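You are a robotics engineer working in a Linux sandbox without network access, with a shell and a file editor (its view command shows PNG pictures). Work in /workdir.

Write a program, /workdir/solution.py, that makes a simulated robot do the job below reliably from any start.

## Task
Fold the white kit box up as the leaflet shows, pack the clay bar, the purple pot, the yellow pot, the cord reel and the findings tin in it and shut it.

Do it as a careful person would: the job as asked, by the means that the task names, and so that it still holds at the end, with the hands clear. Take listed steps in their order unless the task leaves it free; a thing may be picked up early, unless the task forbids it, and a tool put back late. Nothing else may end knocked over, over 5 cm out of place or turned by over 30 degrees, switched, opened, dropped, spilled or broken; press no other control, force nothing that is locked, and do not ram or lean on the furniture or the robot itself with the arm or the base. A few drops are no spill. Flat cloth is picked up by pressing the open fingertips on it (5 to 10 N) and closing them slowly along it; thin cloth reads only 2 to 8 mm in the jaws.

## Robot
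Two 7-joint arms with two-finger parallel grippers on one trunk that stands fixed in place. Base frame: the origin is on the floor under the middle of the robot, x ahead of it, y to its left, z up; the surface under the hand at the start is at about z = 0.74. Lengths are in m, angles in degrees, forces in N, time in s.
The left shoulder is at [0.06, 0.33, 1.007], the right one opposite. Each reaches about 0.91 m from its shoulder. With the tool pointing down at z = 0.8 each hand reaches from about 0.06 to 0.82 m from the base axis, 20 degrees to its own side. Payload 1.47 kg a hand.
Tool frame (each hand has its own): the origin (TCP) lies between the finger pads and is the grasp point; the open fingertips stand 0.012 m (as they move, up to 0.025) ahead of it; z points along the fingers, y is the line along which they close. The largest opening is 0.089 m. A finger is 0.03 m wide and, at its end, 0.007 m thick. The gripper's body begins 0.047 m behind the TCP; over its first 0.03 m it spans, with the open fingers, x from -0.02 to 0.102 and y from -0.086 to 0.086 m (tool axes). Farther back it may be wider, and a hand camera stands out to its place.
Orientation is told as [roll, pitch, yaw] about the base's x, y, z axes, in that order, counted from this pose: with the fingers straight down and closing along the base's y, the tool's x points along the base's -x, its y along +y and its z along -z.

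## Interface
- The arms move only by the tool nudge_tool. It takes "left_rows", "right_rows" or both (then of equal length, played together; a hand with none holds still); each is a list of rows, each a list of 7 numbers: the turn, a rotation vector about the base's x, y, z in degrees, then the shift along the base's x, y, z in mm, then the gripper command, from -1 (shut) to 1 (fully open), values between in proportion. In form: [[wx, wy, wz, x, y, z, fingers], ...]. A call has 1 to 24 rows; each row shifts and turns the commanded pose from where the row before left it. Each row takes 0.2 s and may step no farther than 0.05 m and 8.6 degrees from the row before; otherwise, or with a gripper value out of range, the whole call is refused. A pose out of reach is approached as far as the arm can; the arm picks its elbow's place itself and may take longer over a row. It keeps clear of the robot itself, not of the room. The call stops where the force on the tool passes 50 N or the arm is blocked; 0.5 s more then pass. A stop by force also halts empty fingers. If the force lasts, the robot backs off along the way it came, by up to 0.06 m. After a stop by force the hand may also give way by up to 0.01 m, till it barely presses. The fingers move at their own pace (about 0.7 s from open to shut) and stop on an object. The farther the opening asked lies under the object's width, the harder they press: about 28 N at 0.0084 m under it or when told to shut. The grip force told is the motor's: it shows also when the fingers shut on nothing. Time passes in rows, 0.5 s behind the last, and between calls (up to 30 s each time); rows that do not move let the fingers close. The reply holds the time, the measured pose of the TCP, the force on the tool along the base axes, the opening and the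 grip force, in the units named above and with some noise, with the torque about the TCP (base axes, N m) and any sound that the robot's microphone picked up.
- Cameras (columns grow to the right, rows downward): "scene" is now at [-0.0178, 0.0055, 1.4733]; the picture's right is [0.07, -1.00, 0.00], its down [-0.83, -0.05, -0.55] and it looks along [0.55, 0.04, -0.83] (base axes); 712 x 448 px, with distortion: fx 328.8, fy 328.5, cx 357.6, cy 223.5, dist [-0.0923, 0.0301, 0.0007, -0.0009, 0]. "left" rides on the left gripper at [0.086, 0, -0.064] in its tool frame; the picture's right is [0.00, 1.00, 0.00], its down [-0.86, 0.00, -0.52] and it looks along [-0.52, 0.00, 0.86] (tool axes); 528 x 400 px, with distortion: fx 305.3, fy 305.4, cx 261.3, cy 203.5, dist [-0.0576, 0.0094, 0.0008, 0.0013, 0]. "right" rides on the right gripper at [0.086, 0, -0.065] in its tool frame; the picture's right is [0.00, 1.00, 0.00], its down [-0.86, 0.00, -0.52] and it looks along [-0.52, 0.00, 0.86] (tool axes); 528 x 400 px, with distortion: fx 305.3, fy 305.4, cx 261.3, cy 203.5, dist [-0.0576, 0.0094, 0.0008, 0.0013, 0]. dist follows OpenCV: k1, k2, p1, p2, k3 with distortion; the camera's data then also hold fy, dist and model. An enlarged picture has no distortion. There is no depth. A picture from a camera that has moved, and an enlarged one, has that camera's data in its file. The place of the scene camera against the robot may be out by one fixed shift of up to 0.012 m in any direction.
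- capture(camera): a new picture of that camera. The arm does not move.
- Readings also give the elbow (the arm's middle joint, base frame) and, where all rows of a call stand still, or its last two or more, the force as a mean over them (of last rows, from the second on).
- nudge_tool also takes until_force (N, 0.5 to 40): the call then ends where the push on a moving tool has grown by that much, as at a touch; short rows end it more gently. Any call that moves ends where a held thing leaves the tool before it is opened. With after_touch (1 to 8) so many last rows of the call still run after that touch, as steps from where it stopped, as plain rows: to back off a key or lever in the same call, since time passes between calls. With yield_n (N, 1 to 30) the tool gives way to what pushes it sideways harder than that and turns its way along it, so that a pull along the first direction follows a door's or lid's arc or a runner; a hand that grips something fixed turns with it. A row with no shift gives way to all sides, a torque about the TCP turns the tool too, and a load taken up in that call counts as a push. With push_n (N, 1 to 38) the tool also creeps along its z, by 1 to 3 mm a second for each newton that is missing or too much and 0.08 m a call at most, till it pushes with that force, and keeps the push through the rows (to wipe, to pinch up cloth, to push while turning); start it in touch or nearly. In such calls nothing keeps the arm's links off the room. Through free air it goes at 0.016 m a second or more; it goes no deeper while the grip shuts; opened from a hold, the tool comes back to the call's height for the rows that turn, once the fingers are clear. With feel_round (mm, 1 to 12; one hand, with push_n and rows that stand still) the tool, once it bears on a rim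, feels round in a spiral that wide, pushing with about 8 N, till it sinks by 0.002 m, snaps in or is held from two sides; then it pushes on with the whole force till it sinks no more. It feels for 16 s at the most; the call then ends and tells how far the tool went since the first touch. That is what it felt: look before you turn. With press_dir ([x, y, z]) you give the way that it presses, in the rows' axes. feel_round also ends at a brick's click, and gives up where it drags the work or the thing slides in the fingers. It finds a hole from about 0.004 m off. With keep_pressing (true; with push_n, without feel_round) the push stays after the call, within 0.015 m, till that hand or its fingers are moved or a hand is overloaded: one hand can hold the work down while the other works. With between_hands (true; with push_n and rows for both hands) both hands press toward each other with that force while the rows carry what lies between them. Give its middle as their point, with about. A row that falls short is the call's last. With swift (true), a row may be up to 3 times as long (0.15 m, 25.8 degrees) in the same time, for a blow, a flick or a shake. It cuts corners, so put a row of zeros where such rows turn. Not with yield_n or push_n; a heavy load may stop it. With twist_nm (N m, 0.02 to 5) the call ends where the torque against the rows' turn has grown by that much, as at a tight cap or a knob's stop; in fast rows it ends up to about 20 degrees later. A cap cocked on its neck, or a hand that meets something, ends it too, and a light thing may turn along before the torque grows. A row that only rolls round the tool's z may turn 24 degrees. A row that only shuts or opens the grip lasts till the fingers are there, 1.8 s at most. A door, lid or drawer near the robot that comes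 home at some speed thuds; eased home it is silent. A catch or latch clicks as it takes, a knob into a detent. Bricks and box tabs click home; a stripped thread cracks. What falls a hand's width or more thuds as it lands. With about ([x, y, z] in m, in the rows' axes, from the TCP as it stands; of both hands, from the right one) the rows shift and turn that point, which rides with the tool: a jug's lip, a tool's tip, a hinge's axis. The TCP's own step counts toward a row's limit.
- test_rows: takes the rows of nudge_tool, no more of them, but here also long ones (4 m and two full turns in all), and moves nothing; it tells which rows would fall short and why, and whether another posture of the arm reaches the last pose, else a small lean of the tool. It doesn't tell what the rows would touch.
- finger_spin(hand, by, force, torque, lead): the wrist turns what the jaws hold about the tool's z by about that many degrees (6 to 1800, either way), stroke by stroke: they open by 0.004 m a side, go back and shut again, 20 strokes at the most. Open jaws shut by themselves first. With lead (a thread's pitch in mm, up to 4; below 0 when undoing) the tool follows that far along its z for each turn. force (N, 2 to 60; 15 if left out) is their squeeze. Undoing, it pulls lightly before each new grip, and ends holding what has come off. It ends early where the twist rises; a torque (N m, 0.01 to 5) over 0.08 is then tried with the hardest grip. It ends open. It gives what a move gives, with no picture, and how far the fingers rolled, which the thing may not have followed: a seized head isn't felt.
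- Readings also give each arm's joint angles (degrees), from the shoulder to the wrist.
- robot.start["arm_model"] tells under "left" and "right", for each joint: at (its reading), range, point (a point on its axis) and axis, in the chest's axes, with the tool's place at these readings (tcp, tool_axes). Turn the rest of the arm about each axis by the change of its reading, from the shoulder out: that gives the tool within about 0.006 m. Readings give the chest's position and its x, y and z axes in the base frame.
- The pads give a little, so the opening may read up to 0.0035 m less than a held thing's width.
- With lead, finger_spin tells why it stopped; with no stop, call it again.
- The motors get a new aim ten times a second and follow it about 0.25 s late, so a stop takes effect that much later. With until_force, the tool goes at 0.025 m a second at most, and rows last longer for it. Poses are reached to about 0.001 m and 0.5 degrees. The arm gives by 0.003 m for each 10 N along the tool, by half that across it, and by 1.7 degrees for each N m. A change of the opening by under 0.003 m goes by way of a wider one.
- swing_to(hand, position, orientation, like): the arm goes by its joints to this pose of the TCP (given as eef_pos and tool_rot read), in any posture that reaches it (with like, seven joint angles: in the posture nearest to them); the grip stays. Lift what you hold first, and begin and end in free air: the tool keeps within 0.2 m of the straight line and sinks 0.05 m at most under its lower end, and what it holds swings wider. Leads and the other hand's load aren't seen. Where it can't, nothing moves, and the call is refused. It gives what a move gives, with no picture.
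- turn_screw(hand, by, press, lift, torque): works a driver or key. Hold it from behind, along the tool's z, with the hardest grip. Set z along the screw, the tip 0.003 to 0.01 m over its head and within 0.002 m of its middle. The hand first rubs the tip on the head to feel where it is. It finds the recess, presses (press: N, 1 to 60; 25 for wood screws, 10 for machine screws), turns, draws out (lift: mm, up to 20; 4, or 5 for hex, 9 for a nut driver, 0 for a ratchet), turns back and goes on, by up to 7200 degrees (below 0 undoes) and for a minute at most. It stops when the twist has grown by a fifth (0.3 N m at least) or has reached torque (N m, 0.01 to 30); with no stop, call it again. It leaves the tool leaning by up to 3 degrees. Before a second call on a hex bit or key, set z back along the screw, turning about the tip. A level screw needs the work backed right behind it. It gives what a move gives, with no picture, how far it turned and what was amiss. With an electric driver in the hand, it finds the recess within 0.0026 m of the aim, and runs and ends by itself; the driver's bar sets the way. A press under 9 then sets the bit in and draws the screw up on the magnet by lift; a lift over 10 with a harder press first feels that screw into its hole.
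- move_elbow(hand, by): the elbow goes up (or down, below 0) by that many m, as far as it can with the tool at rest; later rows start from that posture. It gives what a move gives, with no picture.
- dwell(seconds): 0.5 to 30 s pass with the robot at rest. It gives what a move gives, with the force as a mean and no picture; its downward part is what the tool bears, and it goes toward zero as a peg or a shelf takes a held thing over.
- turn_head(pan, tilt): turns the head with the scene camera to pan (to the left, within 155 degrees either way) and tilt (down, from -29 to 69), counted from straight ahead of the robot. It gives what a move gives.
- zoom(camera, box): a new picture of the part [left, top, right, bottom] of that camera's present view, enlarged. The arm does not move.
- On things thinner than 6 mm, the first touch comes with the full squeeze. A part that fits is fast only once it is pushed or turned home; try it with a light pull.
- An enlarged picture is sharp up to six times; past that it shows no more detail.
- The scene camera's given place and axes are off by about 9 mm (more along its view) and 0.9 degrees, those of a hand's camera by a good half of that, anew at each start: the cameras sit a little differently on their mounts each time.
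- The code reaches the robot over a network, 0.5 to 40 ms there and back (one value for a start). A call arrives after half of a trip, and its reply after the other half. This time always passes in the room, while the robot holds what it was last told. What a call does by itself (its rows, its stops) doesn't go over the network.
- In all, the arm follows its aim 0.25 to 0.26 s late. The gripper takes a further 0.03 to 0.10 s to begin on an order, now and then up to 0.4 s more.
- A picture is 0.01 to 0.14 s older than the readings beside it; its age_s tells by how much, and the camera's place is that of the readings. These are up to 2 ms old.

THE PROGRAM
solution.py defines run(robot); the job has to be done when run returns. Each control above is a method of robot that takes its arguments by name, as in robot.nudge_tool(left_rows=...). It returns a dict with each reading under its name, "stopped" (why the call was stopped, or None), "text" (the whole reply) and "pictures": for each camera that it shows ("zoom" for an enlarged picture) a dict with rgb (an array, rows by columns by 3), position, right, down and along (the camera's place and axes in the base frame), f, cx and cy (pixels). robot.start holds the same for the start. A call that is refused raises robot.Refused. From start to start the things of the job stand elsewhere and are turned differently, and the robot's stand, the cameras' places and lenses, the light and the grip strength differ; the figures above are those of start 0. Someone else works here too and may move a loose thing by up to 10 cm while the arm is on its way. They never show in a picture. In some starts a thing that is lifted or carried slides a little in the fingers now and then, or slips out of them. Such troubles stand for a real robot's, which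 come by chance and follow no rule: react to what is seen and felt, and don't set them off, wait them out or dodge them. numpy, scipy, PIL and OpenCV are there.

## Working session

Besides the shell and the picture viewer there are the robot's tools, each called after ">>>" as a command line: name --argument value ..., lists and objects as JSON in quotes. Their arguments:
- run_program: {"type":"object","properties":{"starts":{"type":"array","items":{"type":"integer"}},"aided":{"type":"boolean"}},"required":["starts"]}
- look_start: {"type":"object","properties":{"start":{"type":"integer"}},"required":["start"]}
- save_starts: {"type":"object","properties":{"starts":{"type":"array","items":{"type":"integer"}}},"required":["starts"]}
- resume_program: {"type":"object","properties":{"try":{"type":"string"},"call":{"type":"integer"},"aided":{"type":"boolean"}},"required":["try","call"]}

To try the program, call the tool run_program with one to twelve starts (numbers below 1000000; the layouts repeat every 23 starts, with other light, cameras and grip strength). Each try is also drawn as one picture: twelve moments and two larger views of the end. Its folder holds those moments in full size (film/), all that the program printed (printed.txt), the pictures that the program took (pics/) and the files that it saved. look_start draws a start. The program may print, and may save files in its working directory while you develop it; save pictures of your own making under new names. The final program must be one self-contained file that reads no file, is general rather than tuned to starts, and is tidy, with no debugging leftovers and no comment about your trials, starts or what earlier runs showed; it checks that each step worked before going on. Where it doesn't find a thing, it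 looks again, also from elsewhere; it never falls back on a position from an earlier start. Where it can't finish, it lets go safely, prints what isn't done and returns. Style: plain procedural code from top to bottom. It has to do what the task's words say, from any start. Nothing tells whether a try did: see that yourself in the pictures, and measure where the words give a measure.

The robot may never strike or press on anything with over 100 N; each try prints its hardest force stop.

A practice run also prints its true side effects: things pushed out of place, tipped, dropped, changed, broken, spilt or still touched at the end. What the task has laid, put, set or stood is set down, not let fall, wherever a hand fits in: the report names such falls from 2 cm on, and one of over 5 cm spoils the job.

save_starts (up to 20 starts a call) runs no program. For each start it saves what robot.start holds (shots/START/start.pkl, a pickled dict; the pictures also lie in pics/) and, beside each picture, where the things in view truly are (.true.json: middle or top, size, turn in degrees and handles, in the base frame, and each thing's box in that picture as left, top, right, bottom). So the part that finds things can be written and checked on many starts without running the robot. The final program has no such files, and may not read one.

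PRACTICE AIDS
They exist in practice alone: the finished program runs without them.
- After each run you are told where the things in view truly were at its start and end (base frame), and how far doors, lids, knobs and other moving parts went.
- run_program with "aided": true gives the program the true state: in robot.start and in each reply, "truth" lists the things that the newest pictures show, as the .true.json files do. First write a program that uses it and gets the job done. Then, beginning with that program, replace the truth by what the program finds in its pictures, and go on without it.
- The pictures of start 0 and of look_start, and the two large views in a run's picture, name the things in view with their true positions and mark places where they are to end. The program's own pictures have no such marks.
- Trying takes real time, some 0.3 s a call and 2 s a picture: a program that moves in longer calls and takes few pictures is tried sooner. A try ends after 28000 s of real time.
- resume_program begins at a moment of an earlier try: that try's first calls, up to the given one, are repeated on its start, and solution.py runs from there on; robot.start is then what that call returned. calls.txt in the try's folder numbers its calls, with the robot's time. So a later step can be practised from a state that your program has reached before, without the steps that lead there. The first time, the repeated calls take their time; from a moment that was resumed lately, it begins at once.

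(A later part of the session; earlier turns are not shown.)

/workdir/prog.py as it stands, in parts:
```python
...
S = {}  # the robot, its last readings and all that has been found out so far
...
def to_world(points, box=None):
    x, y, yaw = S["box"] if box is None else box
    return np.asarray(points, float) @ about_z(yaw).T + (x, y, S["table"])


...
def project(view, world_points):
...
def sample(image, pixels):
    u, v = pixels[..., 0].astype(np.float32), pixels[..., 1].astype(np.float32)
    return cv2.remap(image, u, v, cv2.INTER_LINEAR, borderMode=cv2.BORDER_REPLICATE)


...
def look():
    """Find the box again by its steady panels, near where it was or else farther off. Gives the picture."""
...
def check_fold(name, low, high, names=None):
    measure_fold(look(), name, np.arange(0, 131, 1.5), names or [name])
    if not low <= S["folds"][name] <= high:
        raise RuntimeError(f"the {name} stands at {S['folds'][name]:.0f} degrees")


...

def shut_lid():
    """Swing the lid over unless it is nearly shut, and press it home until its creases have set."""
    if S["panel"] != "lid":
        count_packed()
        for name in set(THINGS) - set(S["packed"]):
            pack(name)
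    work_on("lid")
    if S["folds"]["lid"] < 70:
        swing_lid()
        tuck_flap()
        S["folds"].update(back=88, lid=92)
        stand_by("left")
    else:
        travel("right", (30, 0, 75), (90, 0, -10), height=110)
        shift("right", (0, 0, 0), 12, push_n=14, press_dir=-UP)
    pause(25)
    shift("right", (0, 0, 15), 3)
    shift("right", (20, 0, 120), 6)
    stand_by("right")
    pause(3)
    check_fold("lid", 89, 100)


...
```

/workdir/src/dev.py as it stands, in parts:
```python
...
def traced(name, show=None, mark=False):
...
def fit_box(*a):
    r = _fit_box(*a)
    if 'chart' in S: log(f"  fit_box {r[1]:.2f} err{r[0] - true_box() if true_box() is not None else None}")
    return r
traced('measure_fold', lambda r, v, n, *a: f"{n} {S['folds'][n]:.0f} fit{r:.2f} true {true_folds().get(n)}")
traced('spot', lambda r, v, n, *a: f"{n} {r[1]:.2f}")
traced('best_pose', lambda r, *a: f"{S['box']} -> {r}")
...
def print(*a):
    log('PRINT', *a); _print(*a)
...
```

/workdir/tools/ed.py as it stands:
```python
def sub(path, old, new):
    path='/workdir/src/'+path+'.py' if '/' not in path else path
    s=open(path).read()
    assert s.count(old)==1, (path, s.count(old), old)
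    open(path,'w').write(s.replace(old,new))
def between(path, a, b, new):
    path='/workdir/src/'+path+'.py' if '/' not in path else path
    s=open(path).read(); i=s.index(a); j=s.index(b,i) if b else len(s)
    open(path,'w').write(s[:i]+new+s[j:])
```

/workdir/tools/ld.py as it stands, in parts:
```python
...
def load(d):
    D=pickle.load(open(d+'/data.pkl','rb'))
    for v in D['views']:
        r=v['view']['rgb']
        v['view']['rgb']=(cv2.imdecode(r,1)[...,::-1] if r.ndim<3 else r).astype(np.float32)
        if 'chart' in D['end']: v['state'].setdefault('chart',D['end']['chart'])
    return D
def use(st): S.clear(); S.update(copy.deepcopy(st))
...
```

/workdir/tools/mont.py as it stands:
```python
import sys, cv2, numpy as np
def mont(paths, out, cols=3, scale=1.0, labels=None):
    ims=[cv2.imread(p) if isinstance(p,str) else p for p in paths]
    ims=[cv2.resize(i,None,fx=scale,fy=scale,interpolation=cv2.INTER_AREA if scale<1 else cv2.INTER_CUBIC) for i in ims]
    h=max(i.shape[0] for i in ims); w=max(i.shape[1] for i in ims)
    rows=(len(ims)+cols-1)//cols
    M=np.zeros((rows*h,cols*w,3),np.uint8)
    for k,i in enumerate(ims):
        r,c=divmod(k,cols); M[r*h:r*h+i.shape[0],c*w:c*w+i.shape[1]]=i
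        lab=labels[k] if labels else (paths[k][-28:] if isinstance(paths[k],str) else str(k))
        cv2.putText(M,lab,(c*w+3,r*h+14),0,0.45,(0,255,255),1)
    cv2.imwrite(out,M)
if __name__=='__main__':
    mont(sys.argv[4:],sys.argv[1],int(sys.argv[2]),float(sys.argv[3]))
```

View /tmp/a.png

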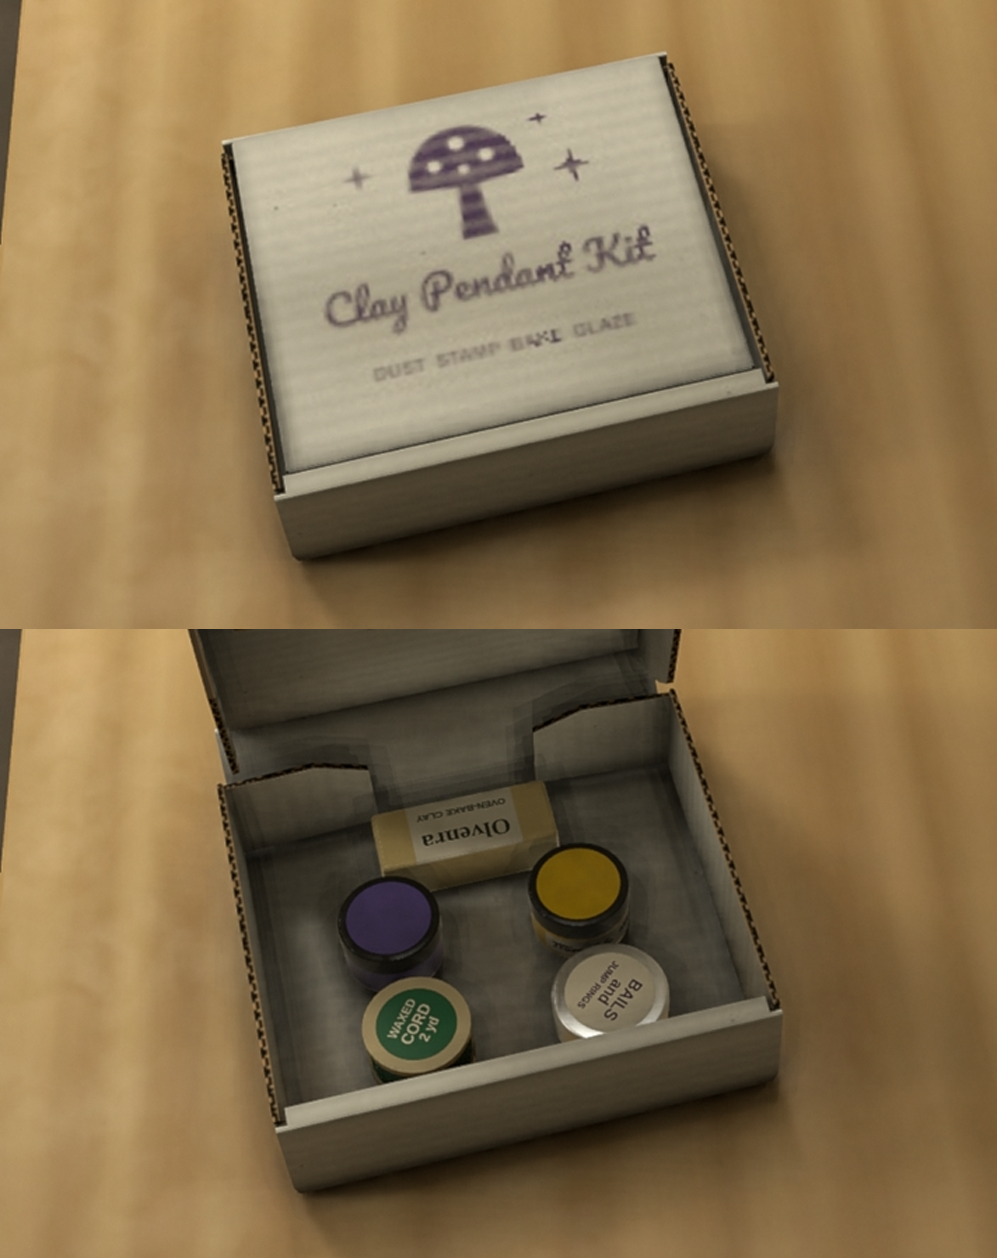

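```bash
cd /workdir && cat > /tmp/t.py <<'E'
exec(open('/workdir/tools/ld.py').read())
for d in ('runs/074_start1','runs/073_start1','runs/072_start1'):
    D=load(d)
    for v in D['views'][-2:]:
        use(v['state']); view=v['view']
        if view['camera']!='scene': continue
        try: S['box']=fit_box(view,S['steady'],S['box'],(7,4,2))[0]
        except Exception as e: print(e); continue
        strip = np.stack(np.meshgrid(np.arange(-82, -30), np.arange(-72, 73, 4), 53), -1)[:, :, 0]
        shade = np.median(sample(np.ascontiguousarray(view["rgb"][..., 2]), project(view, to_world(strip))), 0)
        print(d,v['n'],shade.astype(int))
E
python3 /tmp/t.py
```

```text
runs/074_start1 441 [ 46  46  44  42  44 101 124 129 134 137 136 131 128 128  56  97 110 120 126 131 137 139 140 143 147 148 149 148 145 144 143 145 146 148 148 146 144 142 142 143 146 146 140 133 131 130 129 129 141
 144 143 142]
runs/074_start1 442 [ 46  46  45  40  53  95 122 128 133 137 136 133 134 113  81  88 112 117 125 132 139 142 141 142 144 146 146 146 144 142 141 142 144 147 148 146 145 142 142 143 146 147 140 133 131 130 127 128 137
 146 144 141]
runs/073_start1 418 [ 46  48  54  66  83 102 119 133 140 142 141 137 128 117 107  95  90  88  91  97 100  96  98  94  95  96  97  98  97  99  99 100 104 109 108 107 107 106 106 104 103 100  98  98  98  97  98  97  98
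  96  93  90]
runs/073_start1 443 [ 46  45  44  42  43  87 102 108 109 111 111 107 102 109  49  50  50  57  56  69  63  64  58  58  58  55  57  60  60  57  56  68  68  62  62  60  61  62  62  58  58  59  57  55  53  51  50  50  53
  53  52  50]
runs/072_start1 471 [ 38  38  38  36  38  82 100 103 107 110 110 104  99 107  47  48  50  50  58  56  55  55  54  55  56  53  62  57  56  52  55  62  66  65  58  58  59  63  55  58  59  59  58  54  53  51  52  52  52
  51  52  49]
runs/072_start1 476 [ 38  38  38  36  39  82 100 104 108 108 109 105 101 107  48  48  49  52  57  59  56  54  54  53  60  54  55  57  54  54  56  66  66  66  58  57  59  61  58  58  58  58  57  55  53  51  50  52  51
  51  52  50]
```

```bash
cd /workdir && cat > /tmp/e.py <<'E'
exec(open('/workdir/tools/ed.py').read())
sub('p8','''def shut_lid():
''','''def lid_gap():
    """How wide a dark band the head sees behind the rim: the flap of a lid that is ajar, or else the open tray."""
    view = look()
    strip = np.stack(np.meshgrid(np.arange(-76, -30), np.arange(-72, 73, 4), 53), -1)[:, :, 0]
    shade = np.median(sample(view["rgb"][..., 2], project(view, to_world(strip))), 0)
    return np.sum(shade[11:] < 0.75 * shade[:11].max())


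def shut_lid():
''')
sub('p8','''    check_fold("lid", 89, 100)
''','''    gap = lid_gap()
    if gap > 24:
        S["folds"].update(back=50, lid=45)
    if gap > 2:
        raise RuntimeError("the lid does not stay down")
''')
sub('dev','''traced('spot',''','''traced('lid_gap', lambda r: r)
traced('spot',''')
E
python3 /tmp/e.py && cat tools/build.sh tools/sm.sh tools/lg.sh && tools/build.sh && grep -n "" runs/065_start11/log.txt | sed -n '60,125p' | cut -c1-190
```

```text
#!/bin/bash
cd /workdir; cat src/p[0-9].py > prog.py; cat prog.py src/dev.py > solution.py; python3 -c "import ast;ast.parse(open('/workdir/solution.py').read())"
#!/bin/bash
# summary of the last batch of runs
cd /workdir; n=$(ls runs | tail -1 | cut -d_ -f1); n=${2:-$n}
for d in runs/${n}_*; do echo == $d; grep -E "${1:-calibrate|PRINT|FINAL|measure_fold|Error|ELBOW|END|STOP stopped|leant|heard}" $d/log.txt | sed -e 's/| stops so far.*//' | cut -c1-${W:-170}; done
#!/bin/bash
cd /workdir; d=${2:-$(ls -d runs/* | tail -1)}; grep -v '^ *File\|\^\^\|^ *r = g(\|else: _run' $d/log.txt | sed -e 's/| stops so far.*//' -e 's/run\///g;s/dev_//' | cut -c1-${W:-190} | tail -${1:-60}
60: see_thing yellow pot err[1.3 -0.6 0. ]
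61:>> fold_side left at call 48
62:49 [84] hold_down/travel/move: R[-1.5 -58.4 14.7] f[-0. -0.2 -0.2] off[0 0 0 0] 
63:50 [86] hold_down/touch_down/shift: R[-0.5 -57.8 5.3] f[0.2 -0.5 0.7] STOP touch
64:51 [88] pin/hold_down/shift: R[2.2 -59.2 4.7] f[-9.2 4.3 24.8] off[2 -1 0 0] 
65: fit_box 0.95 err[0.4 0.3 0.1]
66:53 [92] lift_edge/travel/move: L[0.7 148.2 10.1] f[0.8 0.4 -0.1] (r[-7 4 23]) off[0 -1 0 0] 
67:54 [94] <genexpr>/lift_edge/shift: L[1. 148.1 0.5] f[0.1 -0.3 0.1] (r[-8 4 24]) STOP touch
68:55 [95] <genexpr>/lift_edge/shift: L[1.1 147.6 0.3] f[0.5 1.1 1.7] (r[-7 4 24]) 
69:56 [97] <genexpr>/lift_edge/shift: L[1. 141.2 0.4] f[0. 13.3 10.3] (r[-6 1 23]) off[1 -2 0 0] 
70:57 [98] <genexpr>/lift_edge/shift: L[0.9 141.1 0.5] f[1. 12. 8.] (r[-7 0 24]) 
71:58 [100] start_crease/<genexpr>/lift_edge: L[1.3 133.8 15.7] f[0. 0.4 1.6] off[1 -7 1 0] STOP stopped in row 4 (right hand): the force on the tool passed its limit at 50 N (the readings a
72:PRINT Trouble in fold_side: stopped in row 4 (right hand): the force on the tool passed its limit at 50 N (the readings are from after the stop); the commanded pose is now the measured on
73:59 [102] recover/back_off/shift: L[-0. 134.4 149.9] f[0.1 0.6 -0.6] 
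74:60 [104] recover/back_off/shift: R[2. -64.4 150.2] f[-0.5 1.3 -0.7] 
75:61 [108] stand_by/travel/move: L[164.7 139.5 168.9] f[-0.8 -0.6 0.1] 
76:62 [111] stand_by/travel/move: R[-164.8 -135.6 170. ] f[-0. -0.8 0.2] 
77: fit_box 0.99 err[0.4 0.4 -0.3]
78: measure_fold left side 0 true 0.3
79:64 [115] hold_down/travel/move: R[-0.1 -60.8 15. ] f[0.8 -0.7 0.2] off[-1 0 0 0] 
80:65 [118] hold_down/touch_down/shift: R[0.6 -61.4 5.6] f[-0.3 0.2 1.8] STOP touch
81:66 [120] pin/hold_down/shift: R[3.1 -62.4 5. ] f[-9.6 4.8 25.5] off[2 -1 0 0] 
82: fit_box 0.95 err[0.2 0.4 -0.3]
83:68 [123] lift_edge/travel/move: L[1.9 145.9 8.1] f[0.7 -0.6 0. ] (r[-6 3 24]) off[0 0 0 0] 
84:69 [126] <genexpr>/lift_edge/shift: L[0.6 147.3 0.5] f[-1. 0.5 0.6] (r[-7 4 23]) STOP touch
85:70 [126] <genexpr>/lift_edge/shift: L[0.5 147.3 0.2] f[0.5 -0.6 3.4] (r[-6 4 25]) 
86:71 [129] <genexpr>/lift_edge/shift: L[1. 142.4 0.3] f[0.5 14.9 12.6] (r[-5 1 24]) off[0 -2 0 0] 
87:72 [129] <genexpr>/lift_edge/shift: L[1.1 142.1 0.3] f[-0.6 12.7 9.2] (r[-5 2 24]) 
88:73 [131] start_crease/<genexpr>/lift_edge: L[1.4 134.4 18.4] f[0.4 10.6 -1.1] (r[-2 -3 23]) LS21 off[2 -6 0 0] 
89:74 [132] start_crease/<genexpr>/lift_edge: L[1.7 115.2 39.8] f[-0.4 12.5 11.6] (r[-1 -4 25]) LS55 off[1 -7 0 0] 
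90:75 [133] <genexpr>/lift_edge/move: L[-0.3 150.7 53.8] f[-0.1 0.6 -0.5] (r[-1 -3 23]) LS23 
91:76 [137] fold_side/push_over/move: L[-0.5 81.8 23.2] f[0.1 2.7 1.7] (r[-2 -3 24]) LS126 off[-1 -1 0 0] 
92:77 [146] fold_side/push_over/pause: L[-0.6 81.5 23. ] f[1.2 2.6 0.7] R[0.6 -61.5 5.1] f[-1.8 -2. 23.1] 
93:78 [148] fold_side/push_over/move: L[0.1 135.4 78.9] f[-0.8 0.6 0.4] (r[-1 -3 24]) LS74 
94:79 [149] fold_side/let_go/shift: R[-3.7 -53.3 56.2] f[0.2 -0. 0.2] off[-2 3 -1 0] 
95:80 [152] stand_by/travel/move: R[-165.9 -134.9 170.1] f[0. -0.1 0.2] 
96:81 [156] stand_by/travel/move: L[168. 135. 171.1] f[-0.1 -0.2 0.6] 
97: fit_box 0.98 err[0.2 -0.2 0.5]
98: measure_fold left side 74 true 74.3
99:>> place_box tray at call 82
100: spot findings tin 0.82
101: spot findings tin 0.81
102: see_thing findings tin err[0.1 0. 0. ]
103: spot clay bar 0.92
104: spot clay bar 0.89
105: see_thing clay bar err[-0.1 -0.6 0.4]
106: spot purple pot 0.88
107: spot purple pot 0.86
108: see_thing purple pot err[-0.1 -0.8 0. ]
109: spot yellow pot 0.93
110: spot yellow pot 0.91
111: see_thing yellow pot err[0.5 -0.6 0. ]
112: spot cord reel 0.90
113: spot cord reel 0.87
114: see_thing cord reel err[0.3 -0.8 0. ]
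115: best_pose [572.2 171.8 67.5] -> [502.2 91.8 15.5]
116:88 [164] slide_box/travel/move: L[0.2 110.8 65.9] f[-0.6 0.4 -0.4] w40 off[0 0 -1 0] 
117: fit_box 1.00 err[0.3 -0.2 0.4]
118:90 [166] place_box/slide_box/move: L[-0.2 93.6 21.4] f[0.4 0.9 -0.1] w40 
119:91 [167] place_box/slide_box/shift: L[0.2 94.1 19.3] f[-0. -0.8 0.6] w3 
120:92 [169] place_box/slide_box/move: L[-27.9 90.9 20.9] f[-0.5 0.4 0.4] w3 off[-102 33 -52 0] 
121:93 [170] place_box/slide_box/shift: L[-0.1 93.2 22.7] f[0.7 0.3 0.1] w40 off[-1 -2 0 0] 
122:94 [171] place_box/slide_box/shift: L[-1.5 111.1 80.1] f[0.2 0.5 -0.1] w40 
123:95 [172] stand_by/travel/move: L[-1.2 110.9 110.5] f[-0.1 0. -0.3] w40 
124:96 [173] slide_box/stand_by/travel: L[-0.9 110.1 111. ] f[-0.1 0.4 0.8] w40 
125:97 [175] stand_by/travel/move: L[18.4 216.2 170.4] f[-1.4 -0.1 0.6] 
```

>>> run_program --starts '[7,12,17]' --aided true

```text
start 7: the program ran to its end; ended at 685 s after 339 calls; force stops 0; side effects: none; picture: runs/075_start7/film.png
truly, at the start (base frame, m): white kit box middle [0.479, 0.027, 0.741], turned -80.0 degrees; clay bar middle [0.555, -0.164, 0.751], turned 59.0 degrees; white kit box inside top [0.481, 0.027, 0.743], turned -80.0 degrees; purple pot middle [0.856, -0.303, 0.752], turned -173.0 degrees; yellow pot middle [0.828, -0.188, 0.752], turned -142.0 degrees; cord reel middle [0.73, -0.075, 0.752], turned 83.0 degrees; findings tin middle [0.318, -0.145, 0.75], turned 167.0 degrees; leaflet middle [0.573, -0.344, 0.873], turned 179.0 degrees; white kit box left front ear middle [0.357, 0.12, 0.741], turned to 0.0 degrees (shut 90.0, open 0.0); white kit box left side middle [0.458, 0.139, 0.741], turned to 0.0 degrees (shut 90.0, open 0.0); white kit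 box front wall middle [0.379, 0.009, 0.741], turned to -0.0 degrees (shut 90.0, open 0.0); white kit box wall top middle [0.352, 0.004, 0.741], turned to -0.0 degrees (shut 90.0, open 0.0); white kit box right front ear middle [0.399, -0.103, 0.741], turned to -0.0 degrees (shut 90.0, open 0.0); white kit box inner wall middle [0.325, -0.001, 0.741], turned to -0.0 degrees (shut 90.0, open 0.0); white kit box right side middle [0.499, -0.085, 0.741], turned to 0.0 degrees (shut 90.0, open 0.0); white kit box left back ear middle [0.557, 0.157, 0.741], turned to 0.0 degrees (shut 90.0, open 0.0)
truly, at the end (base frame, m): white kit box middle [0.404, 0.06, 0.741], turned -86.0 degrees; clay bar middle [0.454, 0.062, 0.754], turned 94.0 degrees; white kit box inside top [0.406, 0.06, 0.743], turned -86.0 degrees; purple pot middle [0.856, -0.303, 0.752], turned -173.0 degrees; yellow pot middle [0.828, -0.188, 0.752], turned -142.0 degrees; cord reel middle [0.73, -0.075, 0.752], turned 83.0 degrees; findings tin middle [0.318, -0.145, 0.75], turned 167.0 degrees; white kit box left side middle [0.398, 0.149, 0.766], turned to 89.0 degrees (shut 90.0, open 0.0); white kit box right side middle [0.41, -0.029, 0.766], turned to 89.0 degrees (shut 90.0, open 0.0); white kit box right lid wing middle [0.583, -0.012, 0.821], turned to 90.5 degrees (shut 90.0, open 0.0); leaflet middle [0.573, -0.344, 0.873], turned 179.0 degrees; white kit box right back ear middle [0.483, 0.003, 0.766], turned to 86.1 degrees (shut 90.0, open 0.0); white kit box left back ear middle [0.474, 0.127, 0.766], turned to 87.4 degrees (shut 90.0, open 0.0); white kit box left lid wing middle [0.571, 0.155, 0.821], turned to 94.7 degrees (shut 90.0, open 0.0); white kit box right front ear middle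 [0.335, -0.005, 0.767], turned to 89.6 degrees (shut 90.0, open 0.0); white kit box wall top middle [0.331, 0.055, 0.791], turned to 87.5 degrees (shut 90.0, open 0.0)
truly, parts that move: white kit box left front ear turns from 90 (shut) to 0 (open) degrees: 0 at the start, 0 to 163.8 on the way, 89.6 at the end; white kit box left side turns from 90 (shut) to 0 (open) degrees: 0 at the start, 0 to 126.7 on the way, 89 at the end; white kit box front wall turns from 90 (shut) to 0 (open) degrees: -0 at the start, -0 to 90.6 on the way, 89.4 at the end; white kit box wall top turns from 90 (shut) to 0 (open) degrees: -0 at the start, -0 to 89.3 on the way, 87.5 at the end; white kit box right front ear turns from 90 (shut) to 0 (open) degrees: -0 at the start, -0 to 160.3 on the way, 89.6 at the end; white kit box inner wall turns from 90 (shut) to 0 (open) degrees: -0 at the start, -0 to 110.6 on the way, 91.7 at the end; white kit box right side turns from 90 (shut) to 0 (open) degrees: 0 at the start, 0 to 126.2 on the way, 89 at the end; white kit box left back ear turns from 90 (shut) to 0 (open) degrees: 0 at the start, 0 to 162.7 on the way, 87.4 at the end
Trouble in pack: the purple pot is out of reach
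Trouble in pack: the purple pot is out of reach
Trouble in pack: the purple pot is out of reach
Trouble in pack: the purple pot is out of reach
Trouble in pack: the purple pot is out of reach
Not done: pack the purple pot, pack the yellow pot, pack the cord reel, pack the findings tin, shut the lid.

start 12: the program ran to its end; ended at 533 s after 293 calls; force stops 1, the hardest at 50 N; side effects: none; picture: runs/075_start12/film.png
truly, at the start (base frame, m): white kit box middle [0.521, 0.164, 0.741], turned -45.0 degrees; clay bar middle [0.721, 0.064, 0.751], turned -132.0 degrees; white kit box inside top [0.522, 0.165, 0.743], turned -45.0 degrees; purple pot middle [0.836, 0.215, 0.752], turned -30.0 degrees; yellow pot middle [0.787, 0.11, 0.752], turned 72.0 degrees; cord reel middle [0.537, -0.142, 0.752], turned -89.0 degrees; findings tin middle [0.592, -0.03, 0.75], turned 28.0 degrees; white kit box left side middle [0.441, 0.245, 0.741], turned to 0.0 degrees (shut 90.0, open 0.0); white kit box left front ear middle [0.368, 0.173, 0.741], turned to -0.0 degrees (shut 90.0, open 0.0); white kit box front wall middle [0.449, 0.093, 0.741], turned to -0.0 degrees (shut 90.0, open 0.0); white kit box wall top middle [0.429, 0.073, 0.741], turned to -0.0 degrees (shut 90.0, open 0.0); white kit box left back ear middle [0.513, 0.315, 0.741], turned to 0.0 degrees (shut 90.0, open 0.0); white kit box inner wall middle [0.409, 0.054, 0.741], turned to 0.0 degrees (shut 90.0, open 0.0); white kit box back wall middle [0.593, 0.235, 0.741], turned to -0.0 degrees (shut 90.0, open 0.0); white kit box right front ear middle [0.527, 0.011, 0.741], turned to -0.0 degrees (shut 90.0, open 0.0); white kit box right side middle [0.601,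 0.083, 0.741], turned to 0.0 degrees (shut 90.0, open 0.0)
truly, at the end (base frame, m): white kit box middle [0.494, 0.143, 0.741], turned -70.0 degrees; clay bar middle [0.722, 0.063, 0.751], turned -133.0 degrees; white kit box inside top [0.495, 0.144, 0.743], turned -70.0 degrees; purple pot middle [0.836, 0.215, 0.752], turned -30.0 degrees; yellow pot middle [0.792, 0.108, 0.753], turned 72.0 degrees; cord reel middle [0.537, -0.142, 0.752], turned -89.0 degrees; findings tin middle [0.592, -0.03, 0.75], turned 28.0 degrees; white kit box left side middle [0.463, 0.227, 0.766], turned to 89.2 degrees (shut 90.0, open 0.0); white kit box right side middle [0.525, 0.059, 0.766], turned to 89.2 degrees (shut 90.0, open 0.0); white kit box left back ear middle [0.543, 0.227, 0.766], turned to 86.0 degrees (shut 90.0, open 0.0); white kit box right front ear middle [0.446, 0.061, 0.766], turned to 89.6 degrees (shut 90.0, open 0.0); white kit box right back ear middle [0.585, 0.111, 0.766], turned to 87.7 degrees (shut 90.0, open 0.0); white kit box left front ear middle [0.404, 0.174, 0.766], turned to 89.6 degrees (shut 90.0, open 0.0); white kit box wall top middle [0.425, 0.117, 0.791], turned to 89.3 degrees (shut 90.0, open 0.0); white kit box inner wall middle [0.428, 0.119, 0.766], turned to 89.8 degrees (shut 90.0, open 0.0); white kit box front wall middle [0.422, 0.116, 0.766], turned to 89.4 degrees (shut 90.0, open 0.0)
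truly, parts that move: white kit box left side turns from 90 (shut) to 0 (open) degrees: 0 at the start, 0 to 124.4 on the way, 89.2 at the end; white kit box left front ear turns from 90 (shut) to 0 (open) degrees: -0 at the start, -0 to 160.4 on the way, 89.6 at the end; white kit box front wall turns from 90 (shut) to 0 (open) degrees: -0 at the start, -0 to 90.6 on the way, 89.4 at the end; white kit box wall top turns from 90 (shut) to 0 (open) degrees: -0 at the start, -0 to 89.4 on the way, 89.3 at the end; white kit box left back ear turns from 90 (shut) to 0 (open) degrees: 0 at the start, 0 to 161 on the way, 86 at the end; white kit box inner wall turns from 90 (shut) to 0 (open) degrees: 0 at the start, 0 to 110.6 on the way, 89.8 at the end; white kit box back wall turns from 90 (shut) to 0 (open) degrees: -0 at the start, -0.2 to 2.2 on the way, -0 at the end; white kit box right front ear turns from 90 (shut) to 0 (open) degrees: -0 at the start, -0 to 161.7 on the way, 89.6 at the end
Trouble in fold_side: stopped in row 4 (right hand): the force on the tool passed its limit at 50 N (the readings are from after the stop); the commanded pose is now the measured one
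Trouble in place_box: the clay bar has moved
Trouble in place_box: the clay bar has moved
Trouble in place_box: the clay bar has moved
Trouble in place_box: the clay bar has moved
Trouble in place_box: the clay bar has moved
Not done: bring the lid into reach, fold the flap, fold the right wing, fold the left wing, raise the back and the lid, pack the clay bar, pack the purple pot, pack the yellow pot, pack the cord reel, pack the findings tin, shut the lid.

start 17: the program ran to its end; ended at 765 s after 375 calls; force stops 1, the hardest at 50 N; side effects: kit clay is still touched; picture: runs/075_start17/film.png
truly, at the start (base frame, m): white kit box middle [0.608, 0.191, 0.741], turned -26.0 degrees; clay bar middle [0.835, 0.153, 0.751], turned -155.0 degrees; white kit box inside top [0.609, 0.193, 0.743], turned -26.0 degrees; purple pot middle [0.904, 0.267, 0.752], turned -12.0 degrees; yellow pot middle [0.781, 0.091, 0.752], turned -153.0 degrees; cord reel middle [0.719, 0.001, 0.752], turned 66.0 degrees; findings tin middle [0.623, -0.168, 0.75], turned -75.0 degrees; white kit box left front ear middle [0.461, 0.149, 0.741], turned to -0.0 degrees (shut 90.0, open 0.0); white kit box left side middle [0.506, 0.241, 0.741], turned to 0.0 degrees (shut 90.0, open 0.0); white kit box left back ear middle [0.55, 0.331, 0.741], turned to 0.0 degrees (shut 90.0, open 0.0); white kit box inner wall middle [0.54, 0.05, 0.741], turned to 0.0 degrees (shut 90.0, open 0.0); white kit box front wall middle [0.564, 0.1, 0.741], turned to -0.0 degrees (shut 90.0, open 0.0); white kit box wall top middle [0.552, 0.075, 0.741], turned to -0.0 degrees (shut 90.0, open 0.0); white kit box back wall middle [0.653, 0.282, 0.741], turned to -0.0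 degrees (shut 90.0, open 0.0); white kit box right front ear middle [0.666, 0.049, 0.741], turned to -0.0 degrees (shut 90.0, open 0.0); white kit box left lid wing middle [0.603, 0.416, 0.741], turned to 0.0 degrees (shut 90.0, open 0.0)
truly, at the end (base frame, m): white kit box middle [0.404, 0.128, 0.741], turned -95.0 degrees; clay bar middle [0.546, 0.132, 0.895], turned -110.0 degrees; white kit box inside top [0.406, 0.128, 0.743], turned -95.0 degrees; purple pot middle [0.904, 0.267, 0.752], turned -12.0 degrees; yellow pot middle [0.781, 0.091, 0.752], turned -153.0 degrees; cord reel middle [0.719, 0.001, 0.752], turned 66.0 degrees; findings tin middle [0.623, -0.168, 0.75], turned -75.0 degrees; white kit box lid flap middle [0.634, 0.108, 0.869], turned to 69.5 degrees (shut 90.0, open 0.0); white kit box lid middle [0.58, 0.113, 0.809], turned to -0.5 degrees (shut 90.0, open 0.0); white kit box left lid wing middle [0.579, 0.196, 0.826], turned to 94.6 degrees (shut 90.0, open 0.0); white kit box right lid wing middle [0.565, 0.029, 0.826], turned to 91.0 degrees (shut 90.0, open 0.0); white kit box back wall middle [0.501, 0.119, 0.755], turned to 34.4 degrees (shut 90.0, open 0.0); white kit box left back ear middle [0.484, 0.183, 0.766], turned to 87.2 degrees (shut 90.0, open 0.0); white kit box right back ear middle [0.473, 0.06, 0.766], turned to 88.0 degrees (shut 90.0, open 0.0); white kit box right side middle [0.396, 0.039, 0.766], turned to 89.0 degrees (shut 90.0, open 0.0); white kit box left side middle [0.412, 0.217, 0.766], turned to 89.0 degrees (shut 90.0, open 0.0)
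truly, parts that move: white kit box left front ear turns from 90 (shut) to 0 (open) degrees: -0 at the start, -0 to 162.6 on the way, 89.6 at the end; white kit box left side turns from 90 (shut) to 0 (open) degrees: 0 at the start, 0 to 127.6 on the way, 89 at the end; white kit box left back ear turns from 90 (shut) to 0 (open) degrees: 0 at the start, 0 to 161.8 on the way, 87.2 at the end; white kit box inner wall turns from 90 (shut) to 0 (open) degrees: 0 at the start, 0 to 110.5 on the way, 91.8 at the end; white kit box front wall turns from 90 (shut) to 0 (open) degrees: -0 at the start, -0.1 to 90.6 on the way, 89.4 at the end; white kit box wall top turns from 90 (shut) to 0 (open) degrees: -0 at the start, -0 to 89.2 on the way, 87.4 at the end; white kit box back wall turns from 90 (shut) to 0 (open) degrees: -0 at the start, -0.1 to 34.4 on the way, 34.4 at the end; white kit box right front ear turns from 90 (shut) to 0 (open) degrees: -0 at the start, -0 to 158.5 on the way, 89.6 at the end
Trouble in fold_side: stopped in row 4 (right hand): the force on the tool passed its limit at 50 N (the readings are from after the stop); the commanded pose is now the measured one
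Trouble in pack: the clay bar has moved
Trouble in pack: the clay bar has moved
Trouble in pack: the clay bar has moved
Trouble in pack: the clay bar has moved
Trouble in pack: a place was out of reach
Trouble in back_off: a place was out of reach
Trouble in back_off: a place was out of reach
Trouble in back_off: a place was out of reach
Trouble in back_off: a place was out of reach
Trouble in back_off: a place was out of reach
Not done: pack the clay bar, pack the purple pot, pack the yellow pot, pack the cord reel, pack the findings tin, shut the lid.
```

```bash
cd /workdir && W=150 tools/sm.sh '>>|PRINT|FINAL|Error|END|measure_fold|best_pose|plan_grip|unseen|ELBOW|STOP stopped|heard' 075 | grep -v '>> fold\|>> raise_arms\|>> find\|>> survey'
```

```text
== runs/075_start12
58 [103] start_crease/<genexpr>/lift_edge: L[-0.9 135.8 14.7] f[-0.8 0.5 0.8] (r[-2 0 4]) off[2 -6 1 0] STOP stopped in row 4 (right hand): the force 
PRINT Trouble in fold_side: stopped in row 4 (right hand): the force on the tool passed its limit at 50 N (the readings are from after the stop); the 
 measure_fold left side 0 fit0.22 true 0.5
 measure_fold left side 72 fit0.18 true 72.9
>> place_box tray at call 82
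 best_pose [532.6 162.8 45.3] -> [482.6 142.8 21.3]
 measure_fold right side 74 fit0.16 true 73.9
 measure_fold right side 74 fit0.16 true 74.3
 measure_fold right front ear 86 fit0.17 true 86.2
 measure_fold right back ear 88 fit0.17 true 87.9
 measure_fold left side 72 fit0.19 true 73.3
 measure_fold left front ear 86 fit0.16 true 85.8
 measure_fold left back ear 87 fit0.13 true 86.1
>> raise_front at call 161
 measure_fold front 40 fit0.20 true None
>> lock_front at call 182
202 [419] lock_front/seat_front/shift: L[-71.6 68.1 52.6] f[-9.9 7.3 31.9] (r[0 -4 23]) IW95 WT86 | heard: click, click
>> place_box lid at call 210
 see_thing clay bar unseen
 see_thing clay bar unseen
 best_pose [493. 143.3 20. ] -> [363. 93.3 4. ]
 plan_grip clay bar gap9 ('right', np.float64(27.996050237038116), 18, 28)
 see_thing clay bar unseen
PRINT Trouble in place_box: the clay bar has moved
 see_thing clay bar unseen
 see_thing clay bar unseen
 see_thing clay bar unseen
 best_pose [493. 143.3 20. ] -> [363. 93.3 4. ]
 plan_grip clay bar gap9 ('right', np.float64(27.990624229426032), 18, 28)
 see_thing clay bar unseen
PRINT Trouble in place_box: the clay bar has moved
 see_thing clay bar unseen
 see_thing clay bar unseen
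 see_thing clay bar unseen
 best_pose [493. 143.3 20. ] -> [363. 93.3 4. ]
 plan_grip clay bar gap9 ('right', np.float64(27.99134290286371), 18, 28)
 see_thing clay bar unseen
PRINT Trouble in place_box: the clay bar has moved
 see_thing clay bar unseen
 see_thing clay bar unseen
 see_thing clay bar unseen
 best_pose [493. 143.3 20. ] -> [363. 93.3 4. ]
 plan_grip clay bar gap9 ('right', np.float64(27.989189620961945), 18, 28)
 see_thing clay bar unseen
PRINT Trouble in place_box: the clay bar has moved
 see_thing clay bar unseen
 see_thing clay bar unseen
 see_thing clay bar unseen
 best_pose [493. 143.3 20. ] -> [363. 93.3 4. ]
 plan_grip clay bar gap9 ('right', np.float64(27.990009003565497), 18, 28)
 see_thing clay bar unseen
PRINT Trouble in place_box: the clay bar has moved
>> back_off at call 289
PRINT Not done: bring the lid into reach, fold the flap, fold the right wing, fold the left wing, raise the back and the lid, pack the clay bar, pack 
END real 1040 elbow -346.1
FINAL LS89 LF90 FW89 WT89 LB86 IW90 BW-0 RF90 RS89 LW0 LID0 RB88 RW0 FL0
== runs/075_start17
2 [2] attempt/raise_arms/move: R[442.2 -138.5 369.3] f[-0.1 -0.6 -0.3] ELBOW-349 J[64.4, -10.6, -33.3] 
59 [103] start_crease/<genexpr>/lift_edge: L[0.8 134.9 17.3] f[-0.2 -1.2 0.3] LS3 off[2 -6 0 0] STOP stopped in row 4 (right hand): the force on the t
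PRINT Trouble in fold_side: stopped in row 4 (right hand): the force on the tool passed its limit at 50 N (the readings are from after the stop); the 
 measure_fold left side 2 fit0.22 true 2.6
 measure_fold left side 74 fit0.21 true 74.7
>> place_box tray at call 83
 best_pose [621.4 193.7 64.3] -> [481.4 153.7 16.3]
 measure_fold right side 74 fit0.16 true 74.0
 measure_fold right side 74 fit0.16 true 74.4
 measure_fold right front ear 84 fit0.17 true 84.5
 measure_fold right back ear 88 fit0.17 true 88.0
 measure_fold left side 74 fit0.19 true 75.3
 measure_fold left front ear 86 fit0.16 true 86.9
 measure_fold left back ear 88 fit0.12 true 87.2
>> raise_front at call 164
 measure_fold front 42 fit0.17 true 41.7
>> lock_front at call 185
205 [425] lock_front/seat_front/shift: L[-70.8 66.7 52.5] f[-10.3 5.7 31.7] (r[1 -5 20]) IW96 WT85 | heard: click, click
>> place_box lid at call 213
 best_pose [493.6 157.8 15.1] -> [393.6 127.8 -8.9]
>> crease_flap at call 228
 measure_fold flap 63 fit0.15 true None
>> crease_wing right at call 249
 measure_fold right wing 95 fit0.15 true 95.0
>> crease_wing left at call 268
 measure_fold left wing 94 fit0.19 true None
>> raise_lid at call 287
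 measure_fold back 32 fit0.12 true None
>> pack clay bar at call 305
 plan_grip clay bar gap24 ('left', np.float64(30.568355944342514), 36, 28)
 plan_grip clay bar gap24 ('left', np.float64(30.568355944342514), 36, 28)
 see_thing clay bar unseen
PRINT Trouble in pack: the clay bar has moved
 measure_fold back 32 fit0.15 true None
 plan_grip clay bar gap24 ('left', np.float64(30.570017788024433), 36, 28)
 plan_grip clay bar gap24 ('left', np.float64(30.570017788024433), 36, 28)
 see_thing clay bar unseen
PRINT Trouble in pack: the clay bar has moved
 measure_fold back 32 fit0.15 true None
 plan_grip clay bar gap24 ('left', np.float64(30.568366583447343), 36, 28)
 plan_grip clay bar gap24 ('left', np.float64(30.568366583447343), 36, 28)
 see_thing clay bar unseen
PRINT Trouble in pack: the clay bar has moved
 measure_fold back 32 fit0.15 true None
 plan_grip clay bar gap24 ('left', np.float64(30.565578133760017), 36, 28)
 plan_grip clay bar gap24 ('left', np.float64(30.565578133760017), 36, 28)
 see_thing clay bar unseen
PRINT Trouble in pack: the clay bar has moved
 measure_fold back 32 fit0.15 true None
 plan_grip clay bar gap24 ('left', np.float64(30.554893084418467), 36, 28)
 plan_grip clay bar gap24 ('left', np.float64(30.554893084418467), 36, 28)
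PRINT Trouble in pack: a place was out of reach
>> back_off at call 365
PRINT Trouble in back_off: a place was out of reach
PRINT Trouble in back_off: a place was out of reach
PRINT Trouble in back_off: a place was out of reach
PRINT Trouble in back_off: a place was out of reach
PRINT Trouble in back_off: a place was out of reach
PRINT Not done: pack the clay bar, pack the purple pot, pack the yellow pot, pack the cord reel, pack the findings tin, shut the lid.
END real 1366 elbow -362.20000000000005
FINAL LF90 LS89 LB87 IW92 FW89 WT87 BW34 RF90 LW95 RS89 RB88 RW91 LID-0 FL70
== runs/075_start7
36 [64] park/travel/move: R[-117.6 -291.7 339.8] f[-0.8 0.6 0.4] ELBOW-345 J[11.3, -20.5, -5.3] 
 measure_fold left side 74 fit0.21 true 74.3
>> place_box tray at call 67
 see_thing purple pot unseen
 best_pose [484.1 27.2 10.5] -> [484.1 27.2 14.5]
 measure_fold right side 74 fit0.20 true 73.9
 measure_fold right side 74 fit0.20 true 74.3
 measure_fold right front ear 86 fit0.17 true 85.2
 measure_fold right back ear 86 fit0.15 true 86.0
 measure_fold left side 74 fit0.19 true 74.7
 measure_fold left front ear 87 fit0.15 true 87.4
 measure_fold left back ear 88 fit0.12 true 87.4
>> raise_front at call 148
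 measure_fold front 42 fit0.18 true None
>> lock_front at call 169
189 [385] lock_front/seat_front/shift: L[-71.8 65.8 52.6] f[-8.3 9.2 32.3] (r[2 -2 22]) IW96 WT85 LF90 | heard: click, click
>> place_box lid at call 197
 best_pose [496.8 24.2 12.5] -> [396.8 64.2 0.5]
>> crease_flap at call 212
 measure_fold flap 64 fit0.18 true None
>> crease_wing right at call 231
 measure_fold right wing 92 fit0.17 true 93.1
>> crease_wing left at call 250
 measure_fold left wing 94 fit0.19 true None
>> raise_lid at call 269
 measure_fold back 29 fit0.15 true None
>> pack clay bar at call 286
 plan_grip clay bar gap43 ('right', np.float64(53.78861691911028), 0, 28)
 plan_grip clay bar gap43 ('right', np.float64(53.78861691911028), 0, 28)
>> pack purple pot at call 305
PRINT Trouble in pack: the purple pot is out of reach
 measure_fold back 29 fit0.17 true None
PRINT Trouble in pack: the purple pot is out of reach
 measure_fold back 29 fit0.17 true None
PRINT Trouble in pack: the purple pot is out of reach
 measure_fold back 29 fit0.17 true None
PRINT Trouble in pack: the purple pot is out of reach
 measure_fold back 29 fit0.17 true None
PRINT Trouble in pack: the purple pot is out of reach
>> back_off at call 335
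PRINT Not done: pack the purple pot, pack the yellow pot, pack the cord reel, pack the findings tin, shut the lid.
END real 1252 elbow -345.4
FINAL LF90 LS89 FW89 WT88 RF90 IW92 RS89 LB87 RB86 BW32 LID-1 RW90 LW95 FL69
```

```bash
cd /workdir && grep -n "purple" runs/075_start7/log.txt | head -20 | cut -c1-150; echo; grep -n "clay" runs/075_start12/log.txt | head -24 | cut -c1-150; echo; grep -n -A40 ">> pack clay" runs/075_start17/log.txt | head -24 | cut -c1-170; tail -32 runs/075_start17/log.txt | head -20 | cut -c1-330
```

```text
45: spot purple pot 0.79
46: spot purple pot 0.77
47: spot purple pot 0.75
48: see_thing purple pot err[0.3 -0.6 0. ]
89: spot purple pot 0.00
90: see_thing purple pot unseen
91: spot purple pot 0.59
92: spot purple pot 0.63
93: spot purple pot 0.60
94: see_thing purple pot err[213.1 399.2 0. ]
245: spot purple pot 0.63
246: spot purple pot 0.60
247: see_thing purple pot err[213.1 399.2 0. ]
376:>> pack purple pot at call 305
381: spot purple pot 0.63
382: spot purple pot 0.60
383: see_thing purple pot err[213.1 399.2 0. ]
384:PRINT Trouble in pack: the purple pot is out of reach
395: spot purple pot 0.63
396: spot purple pot 0.60

41: spot clay bar 0.72
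42: spot clay bar 0.70
43: spot clay bar 0.67
44: see_thing clay bar err[-3. -2.2 0. ]
112: spot clay bar 0.71
113: spot clay bar 0.68
114: see_thing clay bar err[-3. -2.2 0. ]
265: spot clay bar 0.11
266: see_thing clay bar unseen
267: spot clay bar 0.12
268: see_thing clay bar unseen
269: spot clay bar 0.34
271: plan_grip clay bar gap9 ('right', np.float64(27.996050237038116), 18, 28)
275: spot clay bar 0.00
276: see_thing clay bar unseen
277:PRINT Trouble in place_box: the clay bar has moved
295: spot clay bar 0.11
296: see_thing clay bar unseen
297: spot clay bar 0.12
298: see_thing clay bar unseen
299: spot clay bar 0.60
300: spot clay bar 0.53
301: see_thing clay bar unseen
303: plan_grip clay bar gap9 ('right', np.float64(27.990624229426032), 18, 28)

369:>> pack clay bar at call 305
370- fit_box 0.62 err[0.2 0.3 0. ]
371- spot clay bar 0.91
372- spot clay bar 0.88
373- see_thing clay bar err[0.1 0.5 0.6]
374- plan_grip clay bar gap24 ('left', np.float64(30.568355944342514), 36, 28)
375- plan_grip clay bar gap24 ('left', np.float64(30.568355944342514), 36, 28)
376-308 [633] pick_up/travel/move: L[-86.9 198.6 179.8] f[-0.7 0.6 0.7] off[0 0 0 0] 
377-309 [638] pick_up/travel/move: L[431.2 68.2 65. ] f[-0.5 -0.2 0.5] w44 
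378-310 [640] pack/pick_up/pause: 
379- spot clay bar 0.42
380- see_thing clay bar unseen
381-PRINT Trouble in pack: the clay bar has moved
382-312 [643] recover/back_off/shift: L[430.8 65.9 148. ] f[0.4 0.8 -0.4] w44 
383-313 [645] recover/back_off/shift: R[77.4 -198.3 171.6] f[0.6 0.5 0.3] 
384-314 [646] stand_by/travel/move: R[82.8 -199.1 170.1] f[-0.4 0.2 0.8] 
385-315 [650] stand_by/travel/move: L[-82.2 197.7 171.2] f[0.8 0.4 0.6] 
386- fit_box 0.57 err[-1.6 0.5 0.1]
387- search_box 0.18 [380.2 120.3 -5. ]
388- search_box 0.19 [380.2 124.3 -5. ]
389- fit_box 0.61 err[-23.4 2.6 0.2]
390- measure_fold back 32 fit0.15 true None
391- fit_box 0.61 err[0.2 0.3 0. ]
392- spot clay bar 0.91
 plan_grip clay bar gap24 ('left', np.float64(30.554893084418467), 36, 28)
357 [729] pick_up/travel/move: L[-84.1 198.2 179.1] f[0.5 -0.6 0. ] 
358 [734] pick_up/travel/move: L[432.1 62.4 64.2] f[-0.5 -0.1 -0.5] w44 
359 [735] pack/pick_up/pause: 
 spot clay bar 0.52
 spot clay bar 0.49
 see_thing clay bar err[2.1 0.5 0.6]
361 [739] pack/pick_up/move: L[433. 65.5 44.8] f[0.3 -1.3 0.5] w44 
362 [741] pack/pick_up/shift: L[432.6 65.8 13.6] f[0.5 0.3 0. ] w44 
363 [742] pack/pick_up/shift: L[433.2 66.2 12.6] f[-0.4 0.5 -0.8] w28 
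364 [743] pack/pick_up/shift: L[433.7 65.2 31.5] f[-0.3 0.1 -0.7] w28 
365 [749] set_down/carry/move: L[143.4 22.9 179.5] f[0.4 0.3 0.1] w28 | left hand out of reach, approached as far as the arm can: row 23 (row 23: the arm would meet the other arm; short by 0.018 m and 2.0 degrees)
PRINT Trouble in pack: a place was out of reach
>> back_off at call 365
366 [750] attempt/back_off/shift: L[143.4 22.2 195.4] f[0. 1. -0.1] w28 
367 [753] set_down/carry/move: L[143.7 22.3 156.8] f[0.8 0.3 -0.1] w28 | left hand out of reach, approached as far as the arm can: row 3 (row 3: the arm would meet the other arm; short by 0.013 m and 0.0 degrees)
PRINT Trouble in back_off: a place was out of reach
368 [754] recover/back_off/shift: L[143.7 21.7 170.7] f[-0.3 0.2 -0.8] w28 
369 [756] set_down/carry/move: L[143.9 22.2 156.5] f[0. 0. -0.8] w28 | left hand out of reach, approached as far as the arm can: row 2 (row 2: the arm would meet the other arm; short by 0.014 m and 0.0 degrees)
PRINT Trouble in back_off: a place was out of reach
```

```bash
cd /workdir && cat tools/mont.py; for s in 7 12 17; do ls runs/075_start$s/pics/*.png | xargs -n1 basename | sed 's/.png//' | tr '\n' ' '; echo; done
```

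```text
import sys, cv2, numpy as np
def mont(paths, out, cols=3, scale=1.0, labels=None):
    ims=[cv2.imread(p) if isinstance(p,str) else p for p in paths]
    ims=[cv2.resize(i,None,fx=scale,fy=scale,interpolation=cv2.INTER_AREA if scale<1 else cv2.INTER_CUBIC) for i in ims]
    h=max(i.shape[0] for i in ims); w=max(i.shape[1] for i in ims)
    rows=(len(ims)+cols-1)//cols
    M=np.zeros((rows*h,cols*w,3),np.uint8)
    for k,i in enumerate(ims):
        r,c=divmod(k,cols); M[r*h:r*h+i.shape[0],c*w:c*w+i.shape[1]]=i
        lab=labels[k] if labels else (paths[k][-28:] if isinstance(paths[k],str) else str(k))
        cv2.putText(M,lab,(c*w+3,r*h+14),0,0.45,(0,255,255),1)
    cv2.imwrite(out,M)
if __name__=='__main__':
    mont(sys.argv[4:],sys.argv[1],int(sys.argv[2]),float(sys.argv[3]))
000_left 000_right 000_scene 007_scene 010_scene 011_zoom 014_left 018_left 023_left 032_right 036_right 041_right 045_zoom 046_scene 047_zoom 048_scene 049_zoom 050_scene 051_zoom 052_scene 053_zoom 054_scene 055_zoom 056_scene 061_zoom 081_zoom 082_zoom 083_zoom 084_zoom 085_scene 086_zoom 087_zoom 088_zoom 090_zoom 100_zoom 104_zoom 123_zoom 128_zoom 149_zoom 154_zoom 174_zoom 179_zoom 198_zoom 230_zoom 231_zoom 232_zoom 233_zoom 234_zoom 235_zoom 237_zoom 246_zoom 250_zoom 266_zoom 271_zoom 287_zoom 291_zoom 307_zoom 312_zoom 326_zoom 327_zoom 328_zoom 333_right 346_zoom 347_zoom 348_zoom 353_zoom 354_zoom 355_zoom 360_zoom 361_zoom 363_zoom 368_zoom 369_zoom 370_zoom 375_zoom 376_zoom 377_zoom 
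000_left 000_right 000_scene 007_scene 010_scene 011_zoom 014_left 018_left 023_left 032_right 036_right 041_right 045_zoom 046_scene 047_zoom 048_scene 049_zoom 050_scene 051_zoom 052_scene 053_zoom 054_scene 055_zoom 056_scene 061_zoom 075_zoom 080_zoom 099_zoom 100_zoom 101_zoom 102_zoom 103_zoom 104_zoom 107_zoom 116_zoom 120_zoom 139_zoom 144_zoom 165_zoom 170_zoom 190_zoom 194_zoom 213_zoom 244_zoom 245_zoom 246_zoom 247_zoom 248_zoom 249_zoom 250_zoom 252_scene 256_right 261_zoom 262_zoom 263_zoom 264_zoom 265_zoom 266_zoom 267_zoom 268_scene 269_zoom 273_right 278_zoom 279_zoom 280_zoom 281_zoom 282_zoom 283_zoom 284_zoom 285_scene 286_zoom 290_right 295_zoom 296_zoom 297_zoom 298_zoom 299_zoom 300_zoom 301_zoom 302_scene 303_zoom 307_right 312_zoom 313_zoom 314_zoom 315_zoom 316_zoom 317_zoom 318_zoom 319_scene 320_zoom 324_right 
000_left 000_right 000_scene 007_scene 010_scene 011_zoom 014_left 018_left 023_left 032_right 036_right 041_right 045_zoom 046_scene 047_zoom 048_scene 049_zoom 050_scene 051_zoom 052_scene 053_zoom 054_scene 055_zoom 056_scene 061_zoom 077_zoom 082_zoom 101_zoom 102_zoom 103_zoom 104_zoom 105_zoom 106_zoom 109_zoom 119_zoom 123_zoom 141_zoom 146_zoom 168_zoom 173_zoom 193_zoom 198_zoom 217_zoom 248_zoom 249_zoom 250_zoom 251_zoom 252_zoom 253_zoom 255_zoom 264_zoom 268_zoom 287_zoom 291_zoom 307_zoom 312_zoom 328_zoom 332_zoom 333_zoom 347_zoom 348_zoom 349_zoom 353_left 359_zoom 360_zoom 361_zoom 362_zoom 366_left 371_zoom 372_zoom 373_zoom 374_zoom 379_left 384_zoom 385_zoom 386_zoom 387_zoom 392_left 398_zoom 399_zoom 400_zoom 401_zoom 405_left 
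```

```bash
cd /workdir && python3 tools/mont.py /tmp/a.png 3 0.75 runs/075_start7/pics/{085_scene,086_zoom,084_zoom}.png runs/075_start12/pics/{252_scene,250_zoom,256_right}.png runs/075_start17/pics/{349_zoom,353_left,405_left}.png
```

```text
(no output)
```

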